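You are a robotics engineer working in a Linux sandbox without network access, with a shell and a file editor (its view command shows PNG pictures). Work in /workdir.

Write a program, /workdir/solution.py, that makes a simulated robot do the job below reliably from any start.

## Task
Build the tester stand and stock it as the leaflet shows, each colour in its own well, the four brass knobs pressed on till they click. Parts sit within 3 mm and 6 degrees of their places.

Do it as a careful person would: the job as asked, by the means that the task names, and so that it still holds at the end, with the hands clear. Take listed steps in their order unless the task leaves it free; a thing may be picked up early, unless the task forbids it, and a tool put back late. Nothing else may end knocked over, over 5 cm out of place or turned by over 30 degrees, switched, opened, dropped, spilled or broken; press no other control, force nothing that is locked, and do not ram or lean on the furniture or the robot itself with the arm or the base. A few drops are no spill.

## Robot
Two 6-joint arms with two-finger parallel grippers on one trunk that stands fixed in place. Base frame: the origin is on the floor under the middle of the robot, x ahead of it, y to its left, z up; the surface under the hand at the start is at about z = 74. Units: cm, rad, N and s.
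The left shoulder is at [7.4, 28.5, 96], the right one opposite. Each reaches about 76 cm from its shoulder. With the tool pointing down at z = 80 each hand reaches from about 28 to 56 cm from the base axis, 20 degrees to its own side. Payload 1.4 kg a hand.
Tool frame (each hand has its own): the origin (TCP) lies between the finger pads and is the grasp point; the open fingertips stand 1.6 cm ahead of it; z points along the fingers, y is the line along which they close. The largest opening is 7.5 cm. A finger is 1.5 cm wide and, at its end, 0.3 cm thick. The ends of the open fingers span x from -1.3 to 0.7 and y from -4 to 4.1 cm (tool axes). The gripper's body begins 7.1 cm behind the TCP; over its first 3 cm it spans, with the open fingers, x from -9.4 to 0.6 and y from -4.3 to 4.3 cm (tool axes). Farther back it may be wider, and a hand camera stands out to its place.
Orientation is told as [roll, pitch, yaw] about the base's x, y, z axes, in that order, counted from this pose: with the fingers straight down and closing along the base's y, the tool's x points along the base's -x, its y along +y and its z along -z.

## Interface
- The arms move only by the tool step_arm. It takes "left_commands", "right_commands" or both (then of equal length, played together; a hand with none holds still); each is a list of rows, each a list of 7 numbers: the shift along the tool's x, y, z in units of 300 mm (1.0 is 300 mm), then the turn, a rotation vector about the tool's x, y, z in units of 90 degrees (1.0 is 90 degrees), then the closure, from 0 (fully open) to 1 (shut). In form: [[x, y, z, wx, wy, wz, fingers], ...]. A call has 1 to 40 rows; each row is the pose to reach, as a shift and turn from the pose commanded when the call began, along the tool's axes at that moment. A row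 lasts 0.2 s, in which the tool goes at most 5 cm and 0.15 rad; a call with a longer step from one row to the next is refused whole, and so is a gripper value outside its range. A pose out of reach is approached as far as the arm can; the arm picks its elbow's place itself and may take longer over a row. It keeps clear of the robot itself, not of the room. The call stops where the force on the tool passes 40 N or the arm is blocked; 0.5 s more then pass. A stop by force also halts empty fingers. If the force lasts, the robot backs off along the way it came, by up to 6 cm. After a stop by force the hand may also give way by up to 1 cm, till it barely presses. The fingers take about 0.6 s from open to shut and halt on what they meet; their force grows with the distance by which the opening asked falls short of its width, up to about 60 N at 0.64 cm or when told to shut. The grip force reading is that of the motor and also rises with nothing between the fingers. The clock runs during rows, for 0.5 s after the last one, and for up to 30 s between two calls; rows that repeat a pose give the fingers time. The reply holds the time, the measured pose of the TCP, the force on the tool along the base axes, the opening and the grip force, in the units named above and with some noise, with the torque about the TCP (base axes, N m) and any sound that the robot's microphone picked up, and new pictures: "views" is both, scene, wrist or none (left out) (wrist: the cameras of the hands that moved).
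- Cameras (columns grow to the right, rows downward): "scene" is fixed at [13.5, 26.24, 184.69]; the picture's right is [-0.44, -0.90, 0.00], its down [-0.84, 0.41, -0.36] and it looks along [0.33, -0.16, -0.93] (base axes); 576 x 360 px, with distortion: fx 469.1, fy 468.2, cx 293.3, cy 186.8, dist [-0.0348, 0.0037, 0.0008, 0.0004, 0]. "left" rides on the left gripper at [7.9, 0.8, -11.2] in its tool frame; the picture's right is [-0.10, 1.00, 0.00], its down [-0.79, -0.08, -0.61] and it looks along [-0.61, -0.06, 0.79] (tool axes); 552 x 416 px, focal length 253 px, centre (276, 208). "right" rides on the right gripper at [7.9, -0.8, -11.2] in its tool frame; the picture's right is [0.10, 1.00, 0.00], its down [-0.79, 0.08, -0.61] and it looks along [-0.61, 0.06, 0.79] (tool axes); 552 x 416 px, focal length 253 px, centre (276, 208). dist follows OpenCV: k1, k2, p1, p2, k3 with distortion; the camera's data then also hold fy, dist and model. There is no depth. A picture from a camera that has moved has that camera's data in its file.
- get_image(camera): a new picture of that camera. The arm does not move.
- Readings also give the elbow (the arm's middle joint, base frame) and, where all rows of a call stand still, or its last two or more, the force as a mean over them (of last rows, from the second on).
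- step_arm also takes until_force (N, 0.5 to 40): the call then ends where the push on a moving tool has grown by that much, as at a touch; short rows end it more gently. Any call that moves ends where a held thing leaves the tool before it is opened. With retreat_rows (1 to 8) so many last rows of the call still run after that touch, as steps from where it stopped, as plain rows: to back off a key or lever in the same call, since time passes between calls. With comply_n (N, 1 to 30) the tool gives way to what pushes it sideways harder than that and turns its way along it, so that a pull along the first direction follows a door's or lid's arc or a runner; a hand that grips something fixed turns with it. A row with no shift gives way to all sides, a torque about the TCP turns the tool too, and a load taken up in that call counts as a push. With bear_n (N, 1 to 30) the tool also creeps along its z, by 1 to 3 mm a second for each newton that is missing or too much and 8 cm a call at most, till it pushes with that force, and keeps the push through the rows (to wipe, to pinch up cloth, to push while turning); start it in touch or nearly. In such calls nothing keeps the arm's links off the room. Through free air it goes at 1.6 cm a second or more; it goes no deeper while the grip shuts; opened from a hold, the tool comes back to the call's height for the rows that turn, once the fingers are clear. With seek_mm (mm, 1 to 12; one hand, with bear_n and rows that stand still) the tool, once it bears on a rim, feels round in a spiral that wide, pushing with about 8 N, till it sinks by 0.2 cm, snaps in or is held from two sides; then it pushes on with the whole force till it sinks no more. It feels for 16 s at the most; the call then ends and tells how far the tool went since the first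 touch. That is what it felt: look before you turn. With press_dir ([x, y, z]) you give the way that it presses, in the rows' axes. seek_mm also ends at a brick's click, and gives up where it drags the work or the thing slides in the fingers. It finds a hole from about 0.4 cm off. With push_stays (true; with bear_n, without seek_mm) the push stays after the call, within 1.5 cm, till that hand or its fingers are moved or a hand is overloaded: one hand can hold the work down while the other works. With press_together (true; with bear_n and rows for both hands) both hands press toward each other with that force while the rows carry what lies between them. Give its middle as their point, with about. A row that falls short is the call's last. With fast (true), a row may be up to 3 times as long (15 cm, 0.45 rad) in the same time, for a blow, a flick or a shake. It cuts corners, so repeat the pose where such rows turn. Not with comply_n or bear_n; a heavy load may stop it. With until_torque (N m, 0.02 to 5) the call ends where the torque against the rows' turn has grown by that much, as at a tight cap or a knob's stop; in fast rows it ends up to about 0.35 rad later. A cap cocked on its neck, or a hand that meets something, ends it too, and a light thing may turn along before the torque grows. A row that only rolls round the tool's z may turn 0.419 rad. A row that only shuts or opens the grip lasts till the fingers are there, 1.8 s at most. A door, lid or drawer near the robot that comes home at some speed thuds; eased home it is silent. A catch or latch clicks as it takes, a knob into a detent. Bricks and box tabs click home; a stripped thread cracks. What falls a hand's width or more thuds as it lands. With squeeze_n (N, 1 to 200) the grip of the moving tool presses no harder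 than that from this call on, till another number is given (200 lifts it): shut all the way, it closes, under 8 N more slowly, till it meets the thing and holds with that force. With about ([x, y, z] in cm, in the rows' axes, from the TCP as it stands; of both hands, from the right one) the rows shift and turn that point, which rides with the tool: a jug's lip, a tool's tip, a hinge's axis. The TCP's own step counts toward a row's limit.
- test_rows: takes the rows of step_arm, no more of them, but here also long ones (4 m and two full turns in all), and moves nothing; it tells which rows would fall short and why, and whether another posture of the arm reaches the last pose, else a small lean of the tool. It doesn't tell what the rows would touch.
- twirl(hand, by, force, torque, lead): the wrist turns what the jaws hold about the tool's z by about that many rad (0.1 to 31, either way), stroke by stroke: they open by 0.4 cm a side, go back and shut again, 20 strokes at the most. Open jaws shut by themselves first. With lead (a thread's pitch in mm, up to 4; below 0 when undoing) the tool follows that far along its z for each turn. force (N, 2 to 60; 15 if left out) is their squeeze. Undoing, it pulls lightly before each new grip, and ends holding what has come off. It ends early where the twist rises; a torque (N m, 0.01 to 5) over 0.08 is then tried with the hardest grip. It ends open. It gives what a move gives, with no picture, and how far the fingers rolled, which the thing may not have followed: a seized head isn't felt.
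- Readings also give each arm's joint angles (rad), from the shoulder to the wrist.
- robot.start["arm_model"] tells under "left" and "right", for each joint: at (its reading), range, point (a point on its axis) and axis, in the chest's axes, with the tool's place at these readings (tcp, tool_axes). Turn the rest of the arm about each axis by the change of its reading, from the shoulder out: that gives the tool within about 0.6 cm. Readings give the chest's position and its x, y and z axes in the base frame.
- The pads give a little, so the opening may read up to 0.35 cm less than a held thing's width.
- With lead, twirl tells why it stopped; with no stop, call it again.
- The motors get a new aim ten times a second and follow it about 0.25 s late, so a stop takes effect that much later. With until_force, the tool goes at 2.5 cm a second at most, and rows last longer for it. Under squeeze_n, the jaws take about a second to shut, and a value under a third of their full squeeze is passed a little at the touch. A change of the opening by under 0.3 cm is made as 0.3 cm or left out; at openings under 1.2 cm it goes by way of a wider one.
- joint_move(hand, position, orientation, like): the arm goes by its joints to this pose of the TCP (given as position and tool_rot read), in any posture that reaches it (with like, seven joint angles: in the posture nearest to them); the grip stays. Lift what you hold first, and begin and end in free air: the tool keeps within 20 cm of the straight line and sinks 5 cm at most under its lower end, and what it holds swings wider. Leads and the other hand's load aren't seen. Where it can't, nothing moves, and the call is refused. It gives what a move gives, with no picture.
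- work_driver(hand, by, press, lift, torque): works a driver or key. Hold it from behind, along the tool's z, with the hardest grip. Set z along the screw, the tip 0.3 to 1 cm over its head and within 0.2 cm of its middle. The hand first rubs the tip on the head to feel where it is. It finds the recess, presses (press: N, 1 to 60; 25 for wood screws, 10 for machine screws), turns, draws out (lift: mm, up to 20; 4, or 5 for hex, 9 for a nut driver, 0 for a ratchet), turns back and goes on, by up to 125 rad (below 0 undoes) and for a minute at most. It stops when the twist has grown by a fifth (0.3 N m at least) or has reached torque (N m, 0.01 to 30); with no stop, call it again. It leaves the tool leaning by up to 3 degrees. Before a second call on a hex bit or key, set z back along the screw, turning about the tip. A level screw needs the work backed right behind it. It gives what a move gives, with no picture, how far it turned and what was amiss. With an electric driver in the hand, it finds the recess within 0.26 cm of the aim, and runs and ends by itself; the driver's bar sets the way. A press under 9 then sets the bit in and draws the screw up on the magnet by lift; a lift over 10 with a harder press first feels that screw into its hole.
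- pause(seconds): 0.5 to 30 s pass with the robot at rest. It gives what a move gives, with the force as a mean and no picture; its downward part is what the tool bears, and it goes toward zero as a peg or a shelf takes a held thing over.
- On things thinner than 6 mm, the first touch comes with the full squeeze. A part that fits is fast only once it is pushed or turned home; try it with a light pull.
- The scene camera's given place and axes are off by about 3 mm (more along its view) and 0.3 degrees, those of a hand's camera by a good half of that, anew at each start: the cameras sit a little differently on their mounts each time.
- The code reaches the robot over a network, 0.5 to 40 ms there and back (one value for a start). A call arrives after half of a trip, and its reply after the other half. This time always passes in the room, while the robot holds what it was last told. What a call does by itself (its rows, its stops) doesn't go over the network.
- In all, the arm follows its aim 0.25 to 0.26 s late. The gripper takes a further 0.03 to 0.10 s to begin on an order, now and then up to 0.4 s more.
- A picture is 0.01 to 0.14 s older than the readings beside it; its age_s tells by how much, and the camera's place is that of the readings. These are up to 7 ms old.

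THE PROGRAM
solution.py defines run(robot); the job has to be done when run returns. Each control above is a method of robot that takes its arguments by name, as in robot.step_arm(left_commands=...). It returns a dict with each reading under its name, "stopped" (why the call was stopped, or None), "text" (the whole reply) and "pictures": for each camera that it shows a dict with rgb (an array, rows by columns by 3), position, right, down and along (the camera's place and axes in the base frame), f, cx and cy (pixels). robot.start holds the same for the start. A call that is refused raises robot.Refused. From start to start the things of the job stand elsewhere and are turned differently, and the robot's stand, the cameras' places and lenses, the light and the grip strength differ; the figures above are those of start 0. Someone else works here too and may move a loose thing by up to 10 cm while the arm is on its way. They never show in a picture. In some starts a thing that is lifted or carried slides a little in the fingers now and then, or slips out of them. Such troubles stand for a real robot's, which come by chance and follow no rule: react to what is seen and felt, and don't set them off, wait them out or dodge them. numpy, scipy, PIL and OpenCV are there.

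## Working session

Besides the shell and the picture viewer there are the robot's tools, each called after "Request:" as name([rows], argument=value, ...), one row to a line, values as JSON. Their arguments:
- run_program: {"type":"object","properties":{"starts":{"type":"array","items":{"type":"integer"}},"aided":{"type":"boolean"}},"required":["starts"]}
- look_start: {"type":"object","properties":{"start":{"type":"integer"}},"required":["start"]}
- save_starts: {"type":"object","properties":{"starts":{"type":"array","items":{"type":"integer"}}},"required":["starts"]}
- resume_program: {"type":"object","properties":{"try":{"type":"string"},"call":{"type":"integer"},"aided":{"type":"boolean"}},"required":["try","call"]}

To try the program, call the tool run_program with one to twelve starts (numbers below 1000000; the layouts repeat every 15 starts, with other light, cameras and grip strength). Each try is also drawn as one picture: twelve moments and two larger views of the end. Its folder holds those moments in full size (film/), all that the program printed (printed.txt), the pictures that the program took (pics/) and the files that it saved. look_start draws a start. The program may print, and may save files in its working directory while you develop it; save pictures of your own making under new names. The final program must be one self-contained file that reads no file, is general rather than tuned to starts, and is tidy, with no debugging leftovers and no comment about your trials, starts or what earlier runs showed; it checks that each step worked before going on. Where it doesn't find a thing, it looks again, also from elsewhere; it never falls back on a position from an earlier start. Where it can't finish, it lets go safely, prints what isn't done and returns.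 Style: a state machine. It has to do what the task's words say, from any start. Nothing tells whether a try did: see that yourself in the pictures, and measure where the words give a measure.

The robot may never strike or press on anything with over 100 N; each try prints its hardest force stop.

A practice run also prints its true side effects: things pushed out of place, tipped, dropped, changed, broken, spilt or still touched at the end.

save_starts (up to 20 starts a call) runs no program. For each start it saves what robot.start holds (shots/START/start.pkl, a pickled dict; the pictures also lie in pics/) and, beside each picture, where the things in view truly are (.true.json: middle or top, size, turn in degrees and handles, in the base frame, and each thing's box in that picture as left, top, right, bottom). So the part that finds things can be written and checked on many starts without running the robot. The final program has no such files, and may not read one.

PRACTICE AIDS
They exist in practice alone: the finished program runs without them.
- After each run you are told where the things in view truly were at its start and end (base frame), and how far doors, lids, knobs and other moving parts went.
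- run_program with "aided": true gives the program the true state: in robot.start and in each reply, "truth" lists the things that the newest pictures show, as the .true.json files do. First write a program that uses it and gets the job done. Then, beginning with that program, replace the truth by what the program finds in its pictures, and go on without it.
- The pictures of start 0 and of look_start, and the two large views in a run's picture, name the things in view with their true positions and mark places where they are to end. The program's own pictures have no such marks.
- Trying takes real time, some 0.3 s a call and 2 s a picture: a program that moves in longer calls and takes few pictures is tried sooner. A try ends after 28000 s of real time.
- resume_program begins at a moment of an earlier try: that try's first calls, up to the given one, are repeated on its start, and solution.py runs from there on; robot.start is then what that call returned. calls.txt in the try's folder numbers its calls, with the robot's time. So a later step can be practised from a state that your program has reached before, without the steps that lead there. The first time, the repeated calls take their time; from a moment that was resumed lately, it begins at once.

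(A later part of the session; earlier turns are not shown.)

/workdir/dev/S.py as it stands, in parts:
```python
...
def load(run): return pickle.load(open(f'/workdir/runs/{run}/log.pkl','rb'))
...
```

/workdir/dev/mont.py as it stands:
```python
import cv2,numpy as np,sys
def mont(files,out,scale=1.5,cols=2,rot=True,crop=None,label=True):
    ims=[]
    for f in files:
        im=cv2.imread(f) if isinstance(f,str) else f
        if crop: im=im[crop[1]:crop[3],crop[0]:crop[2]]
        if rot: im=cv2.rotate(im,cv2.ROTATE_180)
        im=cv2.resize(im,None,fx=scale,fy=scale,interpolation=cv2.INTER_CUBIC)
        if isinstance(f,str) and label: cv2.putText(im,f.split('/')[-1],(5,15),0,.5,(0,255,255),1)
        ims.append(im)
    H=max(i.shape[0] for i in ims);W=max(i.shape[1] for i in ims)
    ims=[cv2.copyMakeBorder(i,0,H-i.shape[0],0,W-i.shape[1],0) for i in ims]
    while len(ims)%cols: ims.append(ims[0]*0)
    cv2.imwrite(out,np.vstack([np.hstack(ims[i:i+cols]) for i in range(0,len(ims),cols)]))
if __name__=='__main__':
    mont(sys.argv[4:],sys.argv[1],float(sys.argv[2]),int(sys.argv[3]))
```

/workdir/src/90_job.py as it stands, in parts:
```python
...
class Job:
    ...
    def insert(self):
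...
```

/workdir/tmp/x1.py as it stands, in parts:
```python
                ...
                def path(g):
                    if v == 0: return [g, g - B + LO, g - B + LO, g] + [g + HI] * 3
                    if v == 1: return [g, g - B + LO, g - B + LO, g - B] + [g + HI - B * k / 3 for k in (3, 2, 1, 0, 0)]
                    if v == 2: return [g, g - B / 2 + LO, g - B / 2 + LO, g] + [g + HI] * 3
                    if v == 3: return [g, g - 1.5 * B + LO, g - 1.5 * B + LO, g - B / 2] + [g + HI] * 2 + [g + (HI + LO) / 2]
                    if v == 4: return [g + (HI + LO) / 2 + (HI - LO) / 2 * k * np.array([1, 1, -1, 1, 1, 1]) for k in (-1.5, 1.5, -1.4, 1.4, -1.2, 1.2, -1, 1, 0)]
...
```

```bash
cd /workdir; cat src/90_job.py
```

```text
# ---------------------------------------------------------------- the job

VIEWS = [(29, 30, 101, 0, 12), (42, 30, 98, 0, 28), (34, 10, 98, -15, 20), (30, 42, 100, 25, 25), (24, 14, 102, -40, 8)]
PARKS = [VIEWS[0], VIEWS[3], (22, 52, 102, 50, 20)]
GRASP_LEEWAY = np.r_[0.2, 0.13, 0.16, rad([1.5, 3.0, 1.5])]
WATCH_ANGLES = [(80, 35), (60, 22), (95, 24)]
HOVER, MOST_SLIDE = 0.7, 0.7
MOST_MISHAPS, REGRASP_EVERY, MOST_SHOVES = 12, 4, 6


class State(Enum):
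    SURVEY = auto()
    CALIBRATE = auto()
    READ_LEAFLET = auto()
    PLAN = auto()
    PLAN_RIGHTING = auto()
    SHOVE = auto()
    PICK = auto()
    CARRY = auto()
    ALIGN = auto()
    INSERT = auto()
    PRESS = auto()
    RELEASE = auto()
    PUT_BACK = auto()
    RECOVER = auto()
    SEARCH = auto()
    GIVE_UP = auto()
    INSPECT = auto()
    STRAIGHTEN = auto()
    FINISH = auto()
    DONE = auto()


def view_joints(arm, view):
    x, y, z, yaw, pitch = view
    return arm.joints_for(tool_pose((x, MIRROR[arm.side] * y, z), MIRROR[arm.side] * rad(yaw), rad(pitch)))


def seat_leeway(thing):
    """How exactly a thing has to be lined up with its seat, as a twist about the middle of its underside."""
    x, y, _ = thing.shape.high
    turn = rad(10) if thing.grip.round else min(0.05 / max(x, y), rad(2))
    return np.r_[0.07, 0.07, 0.02, np.minimum([0.12 / y, 0.12 / x], rad(1.5)), turn]


class Job:
    """A state machine: each state is the method of the same name, which returns the next state."""

    def __init__(self, robot):
        self.belief = Belief()
        self.body, self.scene = Body(robot, self.belief), Scene(self.belief)
        self.arms, self.state = self.body.arms, State.SURVEY
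        self.asked, self.steps = [], []
        self.step = self.grasp = self.shoving = self.origin = self.pinch_height = self.spin = self.trouble = None
        self.mishaps = self.shoves = self.inspections = 0

    def run(self):
        while self.state is not State.DONE:
            try:
                self.state = getattr(self, self.state.name.lower())()
            except Trouble as trouble:
                self.trouble, self.mishaps = trouble, self.mishaps + 1
                self.state = State.RECOVER if self.mishaps <= MOST_MISHAPS else State.GIVE_UP

    # ---- helpers

    @property
    def arm(self):
        return self.grasp.arm

    def look(self, arms, *needed):
        """Each needed thing has to be seen or, if it is hidden, held or resting on something that is seen."""
        pictures = self.body.pictures(*arms)
        verdicts = [self.scene.study(picture, needed) for picture in pictures]
        for thing in needed:
            own, roots = ([verdict.get(t) for verdict in verdicts] for t in (thing, thing.root))
            if not any(own) and (False in own or not any(roots) and thing.carrier not in self.arms):
                raise Trouble(f"the {thing.name} isn't to be seen")
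        return pictures

    def look_for(self, thing):
        """Looks from several sides at where a thing should be or, if it is lost, was last seen; True if it is there."""
        lost = not thing.known
        middle = thing.last_seen[None, :3, 3] if lost else apply(thing.pose, [thing.shape.middle])
        for bearing, slope in ((0, 50), (35, 42), (-35, 42)):
            arm = self.body.left if middle[0, 1] > bearing / 5 else self.body.right
            with suppress(Trouble):
                picture = self.view(arm, middle, rad(bearing), slope, 28, *([] if lost else [thing]))
                if picture and (not lost or self.scene.find(picture, thing)):
                    return True
        return False

    def park(self, arm, clear_of):
        """Takes an arm to the post that is farthest from some joints of the other one."""
        posts = [view_joints(arm, view) for view in PARKS]
        arm.travel(max(posts, key=lambda post: min(arm.other.gap_to_other(clear_of, post).min(), 5)), self.scene.known())

    def travel(self, arm, goal):
        """Takes an arm to the goal. If the way isn't clear, the other arm is parked and, if need be, this one before it."""
        way = np.linspace(arm.q, goal, 10)[1:]
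        if arm.gap_to_other(way, arm.other.q).min() > 1.5:
            with suppress(NoWay):
                return arm.travel(goal, self.scene.known())
        try:
            self.park(arm.other, way)
            return arm.travel(goal, self.scene.known())
        except NoWay:
            if arm.load:
                raise
        self.park(arm, arm.other.q[None])
        self.park(arm.other, np.linspace(arm.q, goal, 10)[1:])
        return arm.travel(goal, self.scene.known())

    def head_for(self, hold, distance):
        """Takes the working hand to where it stands off from a tool pose. One to which there is no way is shunned in this step."""
        try:
            self.travel(self.arm, self.arm.joints_for(backed(hold, distance)))
        except NoWay:
            self.arm.shunned.append(hold)
            raise

    def view(self, arm, points, bearing, slope, distance, *needed):
        """Takes a picture of the points from about the given side; None if the arm can't get there."""
        goal = viewpoint(arm, points, bearing, slope, distance, self.scene.known())
        if goal is None:
            return None
        arm.set_opening(7.5)
        try:
            self.travel(arm, goal)
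        except NoWay:
            return None
        return self.look([arm], *needed)[0]

    def entry(self, short=0.0, height=0.0):
        """The held thing's pose at the mouth of its seat, or short of it by a share of the way in, and higher."""
        seat = self.step.seat
        return shift(z=height) @ seat.pose @ frame(p=short * seat.way_in + seat.depth * UP) @ self.spin

    def post_watcher(self):
        """Puts the idle hand, if it can get there, where its camera sees the seat from another side than the working one."""
        step, watcher = self.step, self.arm.other
        hold = step.seat.pose @ self.spin @ inv(step.thing.place)
        x, y, _ = step.thing.shape.high
        points = apply(step.seat.pose, lattice((-x, x), (-y, y), step.seat.depth + 0.3))
        bearing = yaw_of(hold[:3, :3] @ TOOL_DOWN)
        aside, slope = WATCH_ANGLES[self.mishaps % len(WATCH_ANGLES)]
        bearing = max(bearing + rad(aside), -0.3) if watcher.side == "right" else min(bearing - rad(aside), 0.3)
        if abs(bearing) > rad(100):
            bearing = 0.0
        planned = self.arm.joints_for(np.array([backed(hold, step.thing.grip.stand_off), hold]))
        goal = viewpoint(watcher, points, bearing, slope, 23, self.scene.known(), planned)
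        if goal is not None and sweep(watcher, watcher.q, goal) > 1:
            watcher.set_opening(7.5)
            with suppress(NoWay):
                watcher.travel(goal, self.scene.known())

    def face(self, site):
        """Takes the open hand to where it stands off from its grasp, and looks. The site is the thing itself or its seat."""
        arm, thing, hold = self.arm, self.grasp.thing, self.grasp.holds[0]
        planned = site.pose
        arm.set_opening(thing.grip.opening)
        self.head_for(planned @ hold, thing.grip.stand_off)
        self.look([arm], thing)
        if norm((site.pose - planned)[:3, 3]) > 2.0:
            raise Trouble(f"the {thing.name} has been moved")
        if np.isinf(awkwardness(arm, (site.pose @ hold)[None], 0, thing.grip, self.scene.known(without=[thing]))[0]):
            raise Trouble(f"no room to grasp the {thing.name}")

    def close_in(self, site):
        """Puts the open fingers round the thing."""
        arm, hold, pinch = self.arm, self.grasp.holds[0], frame(p=PINCH)
        arm.straight(backed(site.pose @ hold, 0.4), pace=0.9)
        for _ in range(2):
            arm.aim(pinch, site.pose @ hold @ pinch, GRASP_LEEWAY)
            self.look([arm], self.grasp.thing)
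            if arm.miss(pinch, site.pose @ hold @ pinch, GRASP_LEEWAY, 0) < 2:
                break

    def take_hold(self):
        thing = self.grasp.thing
        self.face(thing)
        self.close_in(thing)
        self.arm.shut(thing.grip.squeeze)
        if not self.arm.holds(thing):
            raise Trouble(f"the fingers didn't close on the {thing.name}")

    def load_height(self):
        """How high the lowest corner of the held thing is over the mouth of its seat."""
        thing, seat = self.step.thing, self.step.seat
        x, y, _ = thing.shape.high
        return apply(thing.pose, lattice((-x, x), (-y, y), 0))[:, 2].min() - seat.pose[2, 3] - seat.depth

    def pinched_at(self):
        """How high on the held thing the fingers are."""
        return apply(inv(self.step.thing.place), PINCH)[2]

    def let_go(self):
        arm, grip = self.arm, self.grasp.thing.grip
        arm.load = None
        arm.rest()
        arm.set_opening(grip.opening)
        arm.rest(3)
        with suppress(NoWay):
            arm.withdraw(grip.stand_off)

    def start_afresh(self):
        self.mishaps = self.shoves = 0
        for arm in self.arms:
            arm.shunned.clear()

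    def step_done(self):
        step = self.steps.pop(0)
        if not step.interim:
            step.thing.settle(step.seat)
            self.start_afresh()
        return State.PLAN

    # ---- states

    def survey(self):
        for view in VIEWS:
            arms = [arm for arm in self.arms if arm.clearance(view_joints(arm, view)[None], self.scene.known())[0] > 2.5]
            for arm in arms:
                arm.set_opening(7.5)
                self.travel(arm, view_joints(arm, view))
            for picture in self.look(arms):
                for thing in self.scene.missing():
                    self.scene.find(picture, thing)
            if not self.scene.missing() and view is not VIEWS[0]:
                return State.PLAN if self.asked else State.CALIBRATE
        raise Trouble("can't find the " + ", ".join(thing.name for thing in self.scene.missing()))

    def calibrate(self):
        """Views known things from very different postures, which tells how far each arm is off its readings."""
        scene = self.scene
        for arm, outer in zip(self.arms, (scene.rack, scene.tray)):
            for thing, bearing, slope in ((outer, 10, 20), (scene.base, -10, 68), (scene.base, -50, 30)):
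                self.view(arm, apply(thing.pose, [(-3, 6 * MIRROR[arm.side], 3)]), rad(bearing) * MIRROR[arm.side], slope, 26)
            self.travel(arm, view_joints(arm, VIEWS[0]))
        return State.READ_LEAFLET

    def read_leaflet(self):
        scene = self.scene
        for distance, slope in ((22, 25), (25, 35), (21, 15), (30, 30)):
            dots = apply(scene.leaflet.pose @ shift(-0.2), [*PLAN_DOTS, BLANK_PAPER])
            picture = self.view(self.body.right if dots[0, 1] < 0 else self.body.left, dots, yaw_of(scene.easel.pose), slope, distance)
            testers = picture and (scene.read_plan(picture) or scene.find(picture, scene.easel) and scene.read_plan(picture))
            if testers:
                self.asked = leaflet_steps(scene, testers)
                self.steps, self.mishaps = list(self.asked), 0
                return State.PLAN
        raise Trouble("can't read the leaflet")

    def plan(self):
        arms, scene = self.arms, self.scene
        self.step = self.grasp = None
        may_shove = self.shoves < MOST_SHOVES
        if may_shove and len(scene.group(scene.rack)) == 1 and astray(scene.rack, scene.rack.pose):
            self.shoving = shove_back(arms, scene, scene.rack) or clearing_shove(arms, scene)
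            if self.shoving:
                return State.SHOVE
        if not self.steps:
            return State.INSPECT
        step = self.step = self.steps[0]
        if step.seated():
            return self.step_done()
        if self.mishaps > MOST_MISHAPS:
            raise Trouble(f"can't get a good hold of the {step.thing.name}")
        if step.thing.fallen:
            return State.PLAN_RIGHTING
        grasp = grasp_for(arms, scene, step)
        if grasp.cost > EASY_ENOUGH and step.stopover not in (None, step.thing.seat):
            self.steps.insert(0, Step(step.thing, step.stopover, interim=True))
            return State.PLAN
        if grasp.cost > EASY_ENOUGH and may_shove:
            self.shoving = helpful_shove(arms, scene, step, grasp.cost) or np.isinf(grasp.cost) and clearing_shove(arms, scene)
            if self.shoving:
                return State.SHOVE
        if np.isinf(grasp.cost):
            raise Trouble(f"the {step.thing.name} is out of reach")
        self.grasp = grasp
        return State.PICK

    def plan_righting(self):
        """A fallen thing is stood up first. If others leave no room for that, it waits till the next of them is out of the way."""
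        grasp = righting_grasp(self.arms, self.scene, self.step.thing)
        following = next((step for step in self.steps if not step.thing.fallen), None)
        if grasp.cost < (15 if following else np.inf):
            self.grasp = grasp
            return State.PICK
        if following is None:
            raise Trouble(f"the {self.step.thing.name} has fallen out of reach")
        self.steps.remove(following)
        self.steps.insert(0, following)
        return State.PLAN

    def shove(self):
        self.grasp, thing = self.shoving.grasp, self.shoving.thing
        self.shoves += 1
        self.take_hold()
        arm, start, home = self.arm, thing.pose, thing.home
        hold = inv(start) @ arm.pose
        length = sweep(arm, arm.q, arm.joints_for(self.shoving.pose @ hold))
        try:
            arm.drag(slide(start, self.shoving.pose, np.r_[np.linspace(0, 1, int(length / 1.5) + 3)[1:], 1, 1]) @ hold)
        finally:
            thing.put(None, on_table(arm.pose @ inv(hold)), sliding(start, 0.6, 3))
            thing.shoved_from(home)
        self.let_go()
        self.look([arm], thing)
        thing.shoved_from(home)
        return State.PLAN

    def pick(self):
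        self.take_hold()
        arm, thing = self.arm, self.step.thing
        lift = self.step.sites[0][1]
        self.origin = thing.seat or Seat(None, thing.pose)
        thing.pinched_by(arm, self.grasp.holds[0])
        arm.load, self.pinch_height, self.body.clicked = thing, self.pinched_at(), False
        arm.straight(shift(z=lift + 0.5) @ arm.pose, pace=0.4, rest=1)
        self.look([arm], thing)
        return State.PUT_BACK if on_its_side(self.origin.pose) else State.CARRY

    def carry(self):
        arm, thing, seat = self.arm, self.step.thing, self.step.seat
        holds = seat.pose @ thing.grip.spins @ inv(thing.place)
        costs = awkwardness(arm, holds, seat.depth + LIFT, thing.grip, self.scene.known())
        if costs.min() > self.grasp.cost + 6 or thing.grip.stands and self.pinched_at() > self.pinch_height + MOST_SLIDE:
            return State.PUT_BACK
        self.spin = thing.grip.spins[costs.argmin()]
        self.head_for(self.entry(1) @ inv(thing.place), 4.0)
        self.post_watcher()
        planned = seat.pose
        self.look(self.arms, thing, *seat.guides)
        if norm((seat.pose - planned)[:3, 3]) > 1.5:
            raise Trouble(f"the place for the {thing.name} has been moved")
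        arm.straight(self.entry(1, HOVER) @ inv(thing.place), pace=0.8, rest=1)
        if seat.way_in.any():
            arm.straight(self.entry(0.15, HOVER) @ inv(thing.place))
        if on_its_side(seat.pose):
            arm.set_down()
            return State.RELEASE
        return State.ALIGN

    def align(self):
        arm, thing = self.arm, self.step.thing
        leeway = seat_leeway(thing) * (1 if self.step.seat.depth else 2.5)
        for good_enough in (1.3, 1.5, 1.8, 2.1, 2.5, 3.0):
            arm.aim(thing.place, self.entry(), leeway, HOVER)
            self.look(self.arms, thing, *self.step.seat.guides)
            if arm.miss(thing.place, self.entry(), leeway, HOVER) < good_enough:
                return State.INSERT
            if self.load_height() < -0.1:
                break
        raise Trouble(f"can't line up the {thing.name}")

    def insert(self):
        arm, step, thing = self.arm, self.step, self.step.thing
        landing, _ = arm.nearest(thing.place, self.entry(), seat_leeway(thing), [1])
        arm.sink(landing, step.seat.depth)
        arm.rest()
        thing.loosen(thing.slip(0.08, 1.5))
        self.look(self.arms, thing, *step.seat.guides)
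        if step.seat.depth and step.error()[0] > 0.15 + 0.35 * step.seat.depth + 0.2 * step.clicks:
            thing.loosen(thing.slip(0.15, 3))
            raise Trouble(f"the {thing.name} didn't go in")
        return State.PRESS if step.clicks else State.RELEASE

    def press(self):
        arm, point = self.arm, self.step.thing.pose[:3, 3]
        goal = arm.joints_for(shift(z=-0.3) @ arm.pose)
        for force in range(6, 28, 2):
            arm.push(goal, force, point)
            if self.body.clicked:
                arm.push(goal, 3, point)
                return State.RELEASE
        raise Trouble("the knob didn't click")

    def release(self):
        step, thing = self.step, self.step.thing
        if step.seat.carrier:
            thing.hand_over(step.seat.carrier)
            thing.loosen(LEANING if thing is self.scene.board else spreads(0.1, 1.0))
        else:
            thing.put(None, step.seat.pose, sliding(step.seat.pose, 0.5, 2))
        thing.seat = step.seat.carrier and step.seat
        self.let_go()
        self.look(self.arms, thing, *step.seat.guides)
        if not (step.clicks or step.interim or step.seated()):
            raise Trouble(f"the {thing.name} isn't seated")
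        return self.step_done()

    def put_back(self):
        """Makes it the next step to set the load down, so that it can be grasped anew."""
        seat, self.grasp.cost = resting_place(self.arm, self.scene, self.origin)
        self.step = Step(self.arm.load, seat, interim=True)
        self.steps = [self.step] + [step for step in self.steps if not step.interim]
        self.pinch_height, self.mishaps = self.pinched_at(), self.mishaps + 1
        return State.CARRY

    def recover(self):
        """Gets the hand clear. A load that is still held is tried again or, now and then, put back to be grasped anew."""
        if self.grasp:
            arm, thing = self.arm, self.grasp.thing
            if arm.load and self.step.clicks and self.body.clicked:
                return State.RELEASE
            if arm.load and arm.holds(thing):
                arm.rest()
                with suppress(NoWay):
                    arm.straight(shift(z=np.clip(1.2 - self.load_height(), 0.5, 3.5)) @ arm.pose, pace=0.4)
                self.look(self.arms, thing)
                return State.CARRY if self.mishaps % REGRASP_EVERY else State.PUT_BACK
            if arm.load:
                thing.forget()
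                self.steps = [step for step in self.steps if not step.interim]
            if arm.closure == 1 or arm.clearance(arm.q[None], self.scene.known())[0] < 1:
                self.let_go()
        self.grasp = None
        return State.SEARCH if self.step else State.SURVEY

    def search(self):
        """Looks for the step's thing and its seat; what isn't where it should be is sought all over the table."""
        wanted = [self.step.thing, *self.step.seat.guides]
        for thing in dict.fromkeys([t.root for t in wanted] + wanted):
            if (thing.known or thing.carrier is None) and not self.look_for(thing):
                thing.forget()
        return State.SURVEY if self.scene.missing() else State.PLAN

    def give_up(self):
        """Drops the step and, if they rest on it, the later ones. A load is put back or, failing that, set down where it is."""
        print(f"Giving up: {self.trouble}.")
        scene, step = self.scene, self.step
        self.start_afresh()
        if step is None:
            return State.FINISH
        vital, pending = step.thing in scene.structure, any(other.thing is step.thing and not other.interim for other in self.steps)
        self.steps = [other for other in self.steps if other.thing is not step.thing and other.thing.known and not vital]
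        scene.things = scene.known()
        if self.grasp and self.arm.load:
            if pending:
                return State.PUT_BACK
            with suppress(Trouble):
                self.arm.set_down()
            step.thing.put(None, step.thing.pose, sliding(step.thing.pose, 1, 5))
            self.let_go()
        return State.PLAN if scene.base.known and scene.rack.known else State.FINISH

    def inspect(self):
        """Looks the stand over from both sides. A loose part that has left its seat is placed once more."""
        scene, self.inspections = self.scene, self.inspections + 1
        loose = [step for step in self.asked if step.done and not step.clicks and step.thing not in scene.structure]
        seen = set()
        for arm in self.arms:
            side = MIRROR[arm.side]
            picture = self.view(arm, apply(scene.base.pose, [(0, 5 * side, 10)]), yaw_of(scene.base.pose) - side * rad(25), 30, 32)
            verdicts = scene.study(picture, [step.thing for step in loose]) if picture else {}
            seen |= {step for step in loose if verdicts.get(step.thing) is not False}
        for step in loose:
            if step not in seen and not self.look_for(step.thing):
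                step.thing.forget()
        if self.inspections < 2:
            self.steps = [step for step in loose if not step.done]
        if not self.steps:
            return State.STRAIGHTEN if scene.board.settled else State.FINISH
        return State.SURVEY if scene.missing() else State.PLAN

    def straighten(self):
        """The name board has play in its slot. If it leans, the fingers narrow round it, short of a grip, till it stands upright."""
        board = self.scene.board
        self.grasp = best_grasp(self.arms, board, [(board.seat.pose, 0, self.scene.known(without=[board]))])
        for _ in range(3 if np.isfinite(self.grasp.cost) else 0):
            board.loosen(spreads(0, (0, 4, 0)))
            self.face(board.seat)
            if tilt_of(board.place) < rad(1.1):
                break
            self.close_in(board.seat)
            self.arm.set_opening(board.grip.size + 0.3)
            self.arm.rest(10)
            self.let_go()
        return State.FINISH

    def finish(self):
        for arm in self.arms:
            with suppress(Trouble):
                arm.set_opening(7.5)
                self.travel(arm, view_joints(arm, VIEWS[0]))
        undone = [f"the {step.thing.name}" for step in self.asked if not step.done] if self.asked else ["the whole stand"]
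        if self.scene.rack.known and astray(self.scene.rack, self.scene.rack.pose, 1.15):
            undone.append("putting back the rack")
        print("Not done: " + ", ".join(undone) + "." if undone else "The stand is built and stocked.")
        return State.DONE


def run(robot):
    Job(robot).run()
```

View /workdir/tmp/m.png

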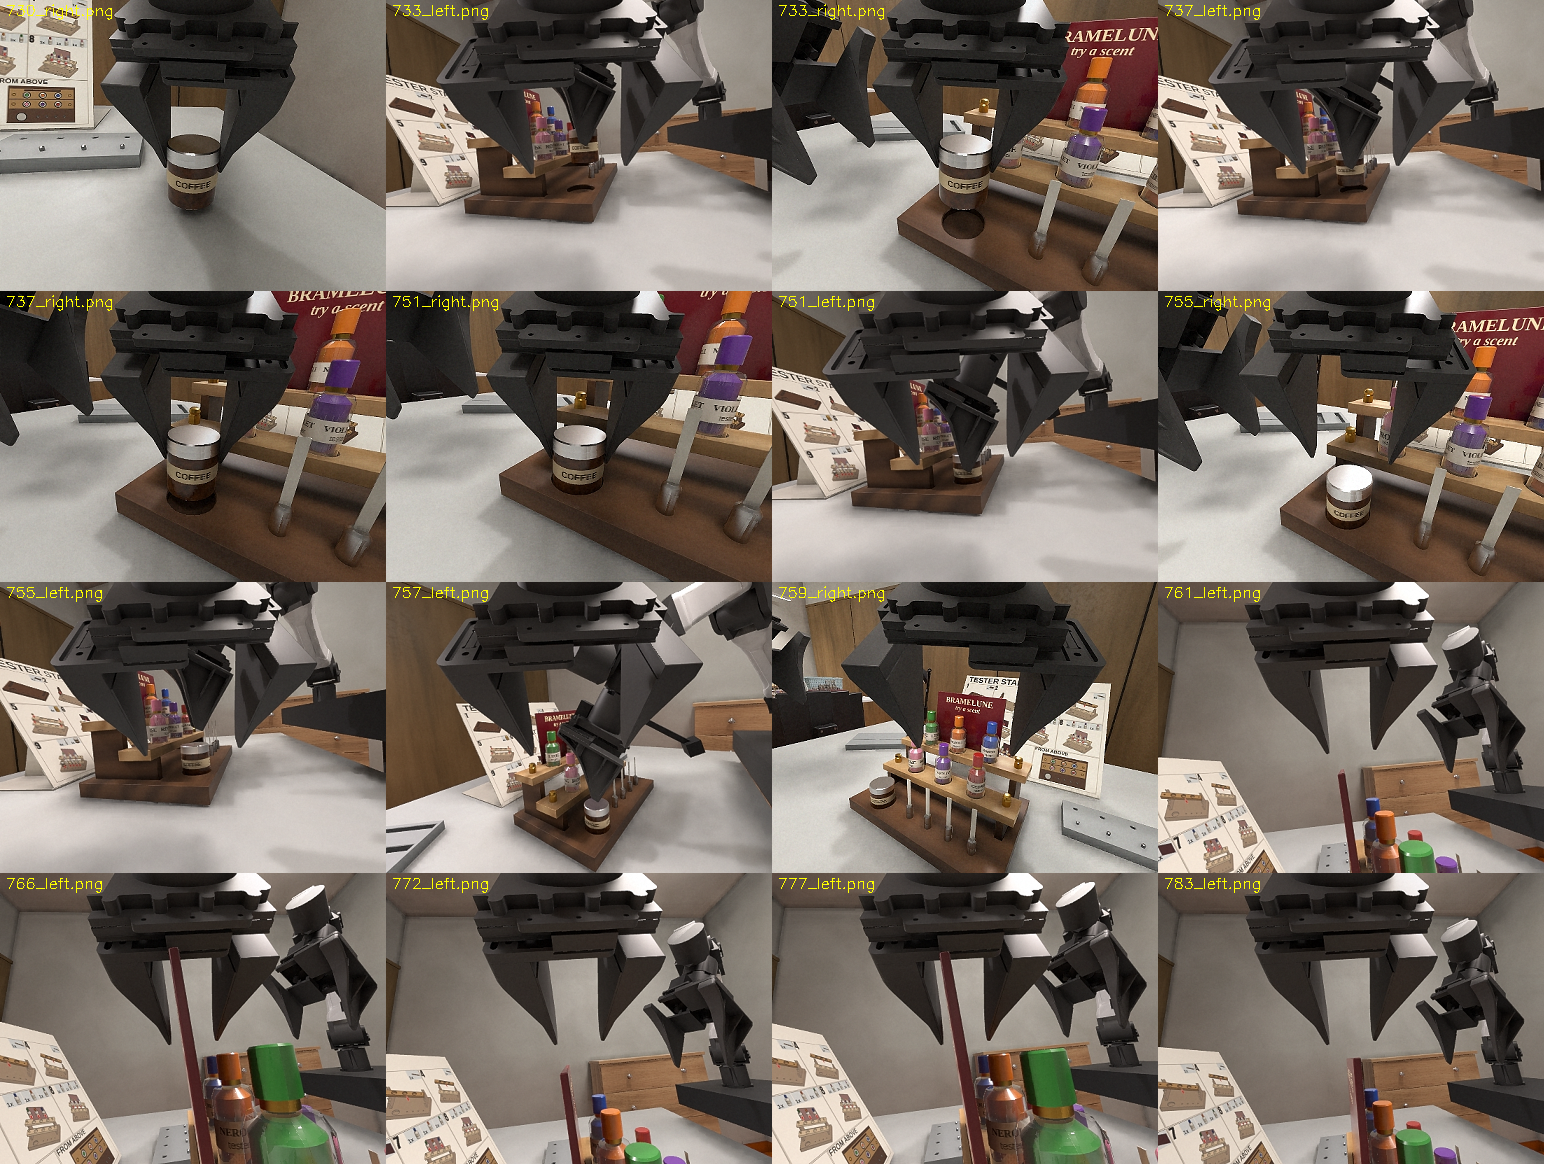

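```bash
cd /workdir; cat > dev/endpics.py <<'E'
import glob,sys,json,numpy as np,cv2
sys.path.insert(0,'/workdir/dev')
from mont import mont
run=sys.argv[1]; out=[]
for s in sys.argv[2:]:
    F=sorted(glob.glob(f'/workdir/runs/{run}_start{s}/pics/*.png'),key=lambda f:int(f.split('/')[-1].split('_')[0]))
    # the two inspection pictures: last left immediately followed by a lone right whose camera looks forward
    num=lambda f:int(f.split('/')[-1].split('_')[0])
    lone=[f for f in F if sum(num(g)==num(f) for g in F)==1]
    pair=None
    for a,b in zip(lone[:-1],lone[1:]):
        if a.endswith('left.png') and b.endswith('right.png') and num(b)-num(a)<=5:
            j=json.load(open(b[:-4]+'.json'))
            al=j.get('along') or j.get('camera',{}).get('along')
            if al is None or al[0]>0.5: pair=(a,b)
    for f in pair:
        im=cv2.rotate(cv2.imread(f),cv2.ROTATE_180)[130:416,90:470].copy()
        cv2.putText(im,f'{s} '+f.split('/')[-1],(5,15),0,.5,(0,255,255),1); out.append(im)
mont(out,'/workdir/tmp/m.png',1.1,4,rot=False)
E
python3 dev/endpics.py 040 76 77 78 79 80 81; cp tmp/m.png tmp/m1.png; python3 dev/endpics.py 040 82 83 84 85 86; cp tmp/m.png tmp/m2.png
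```

```text
(no output)
```

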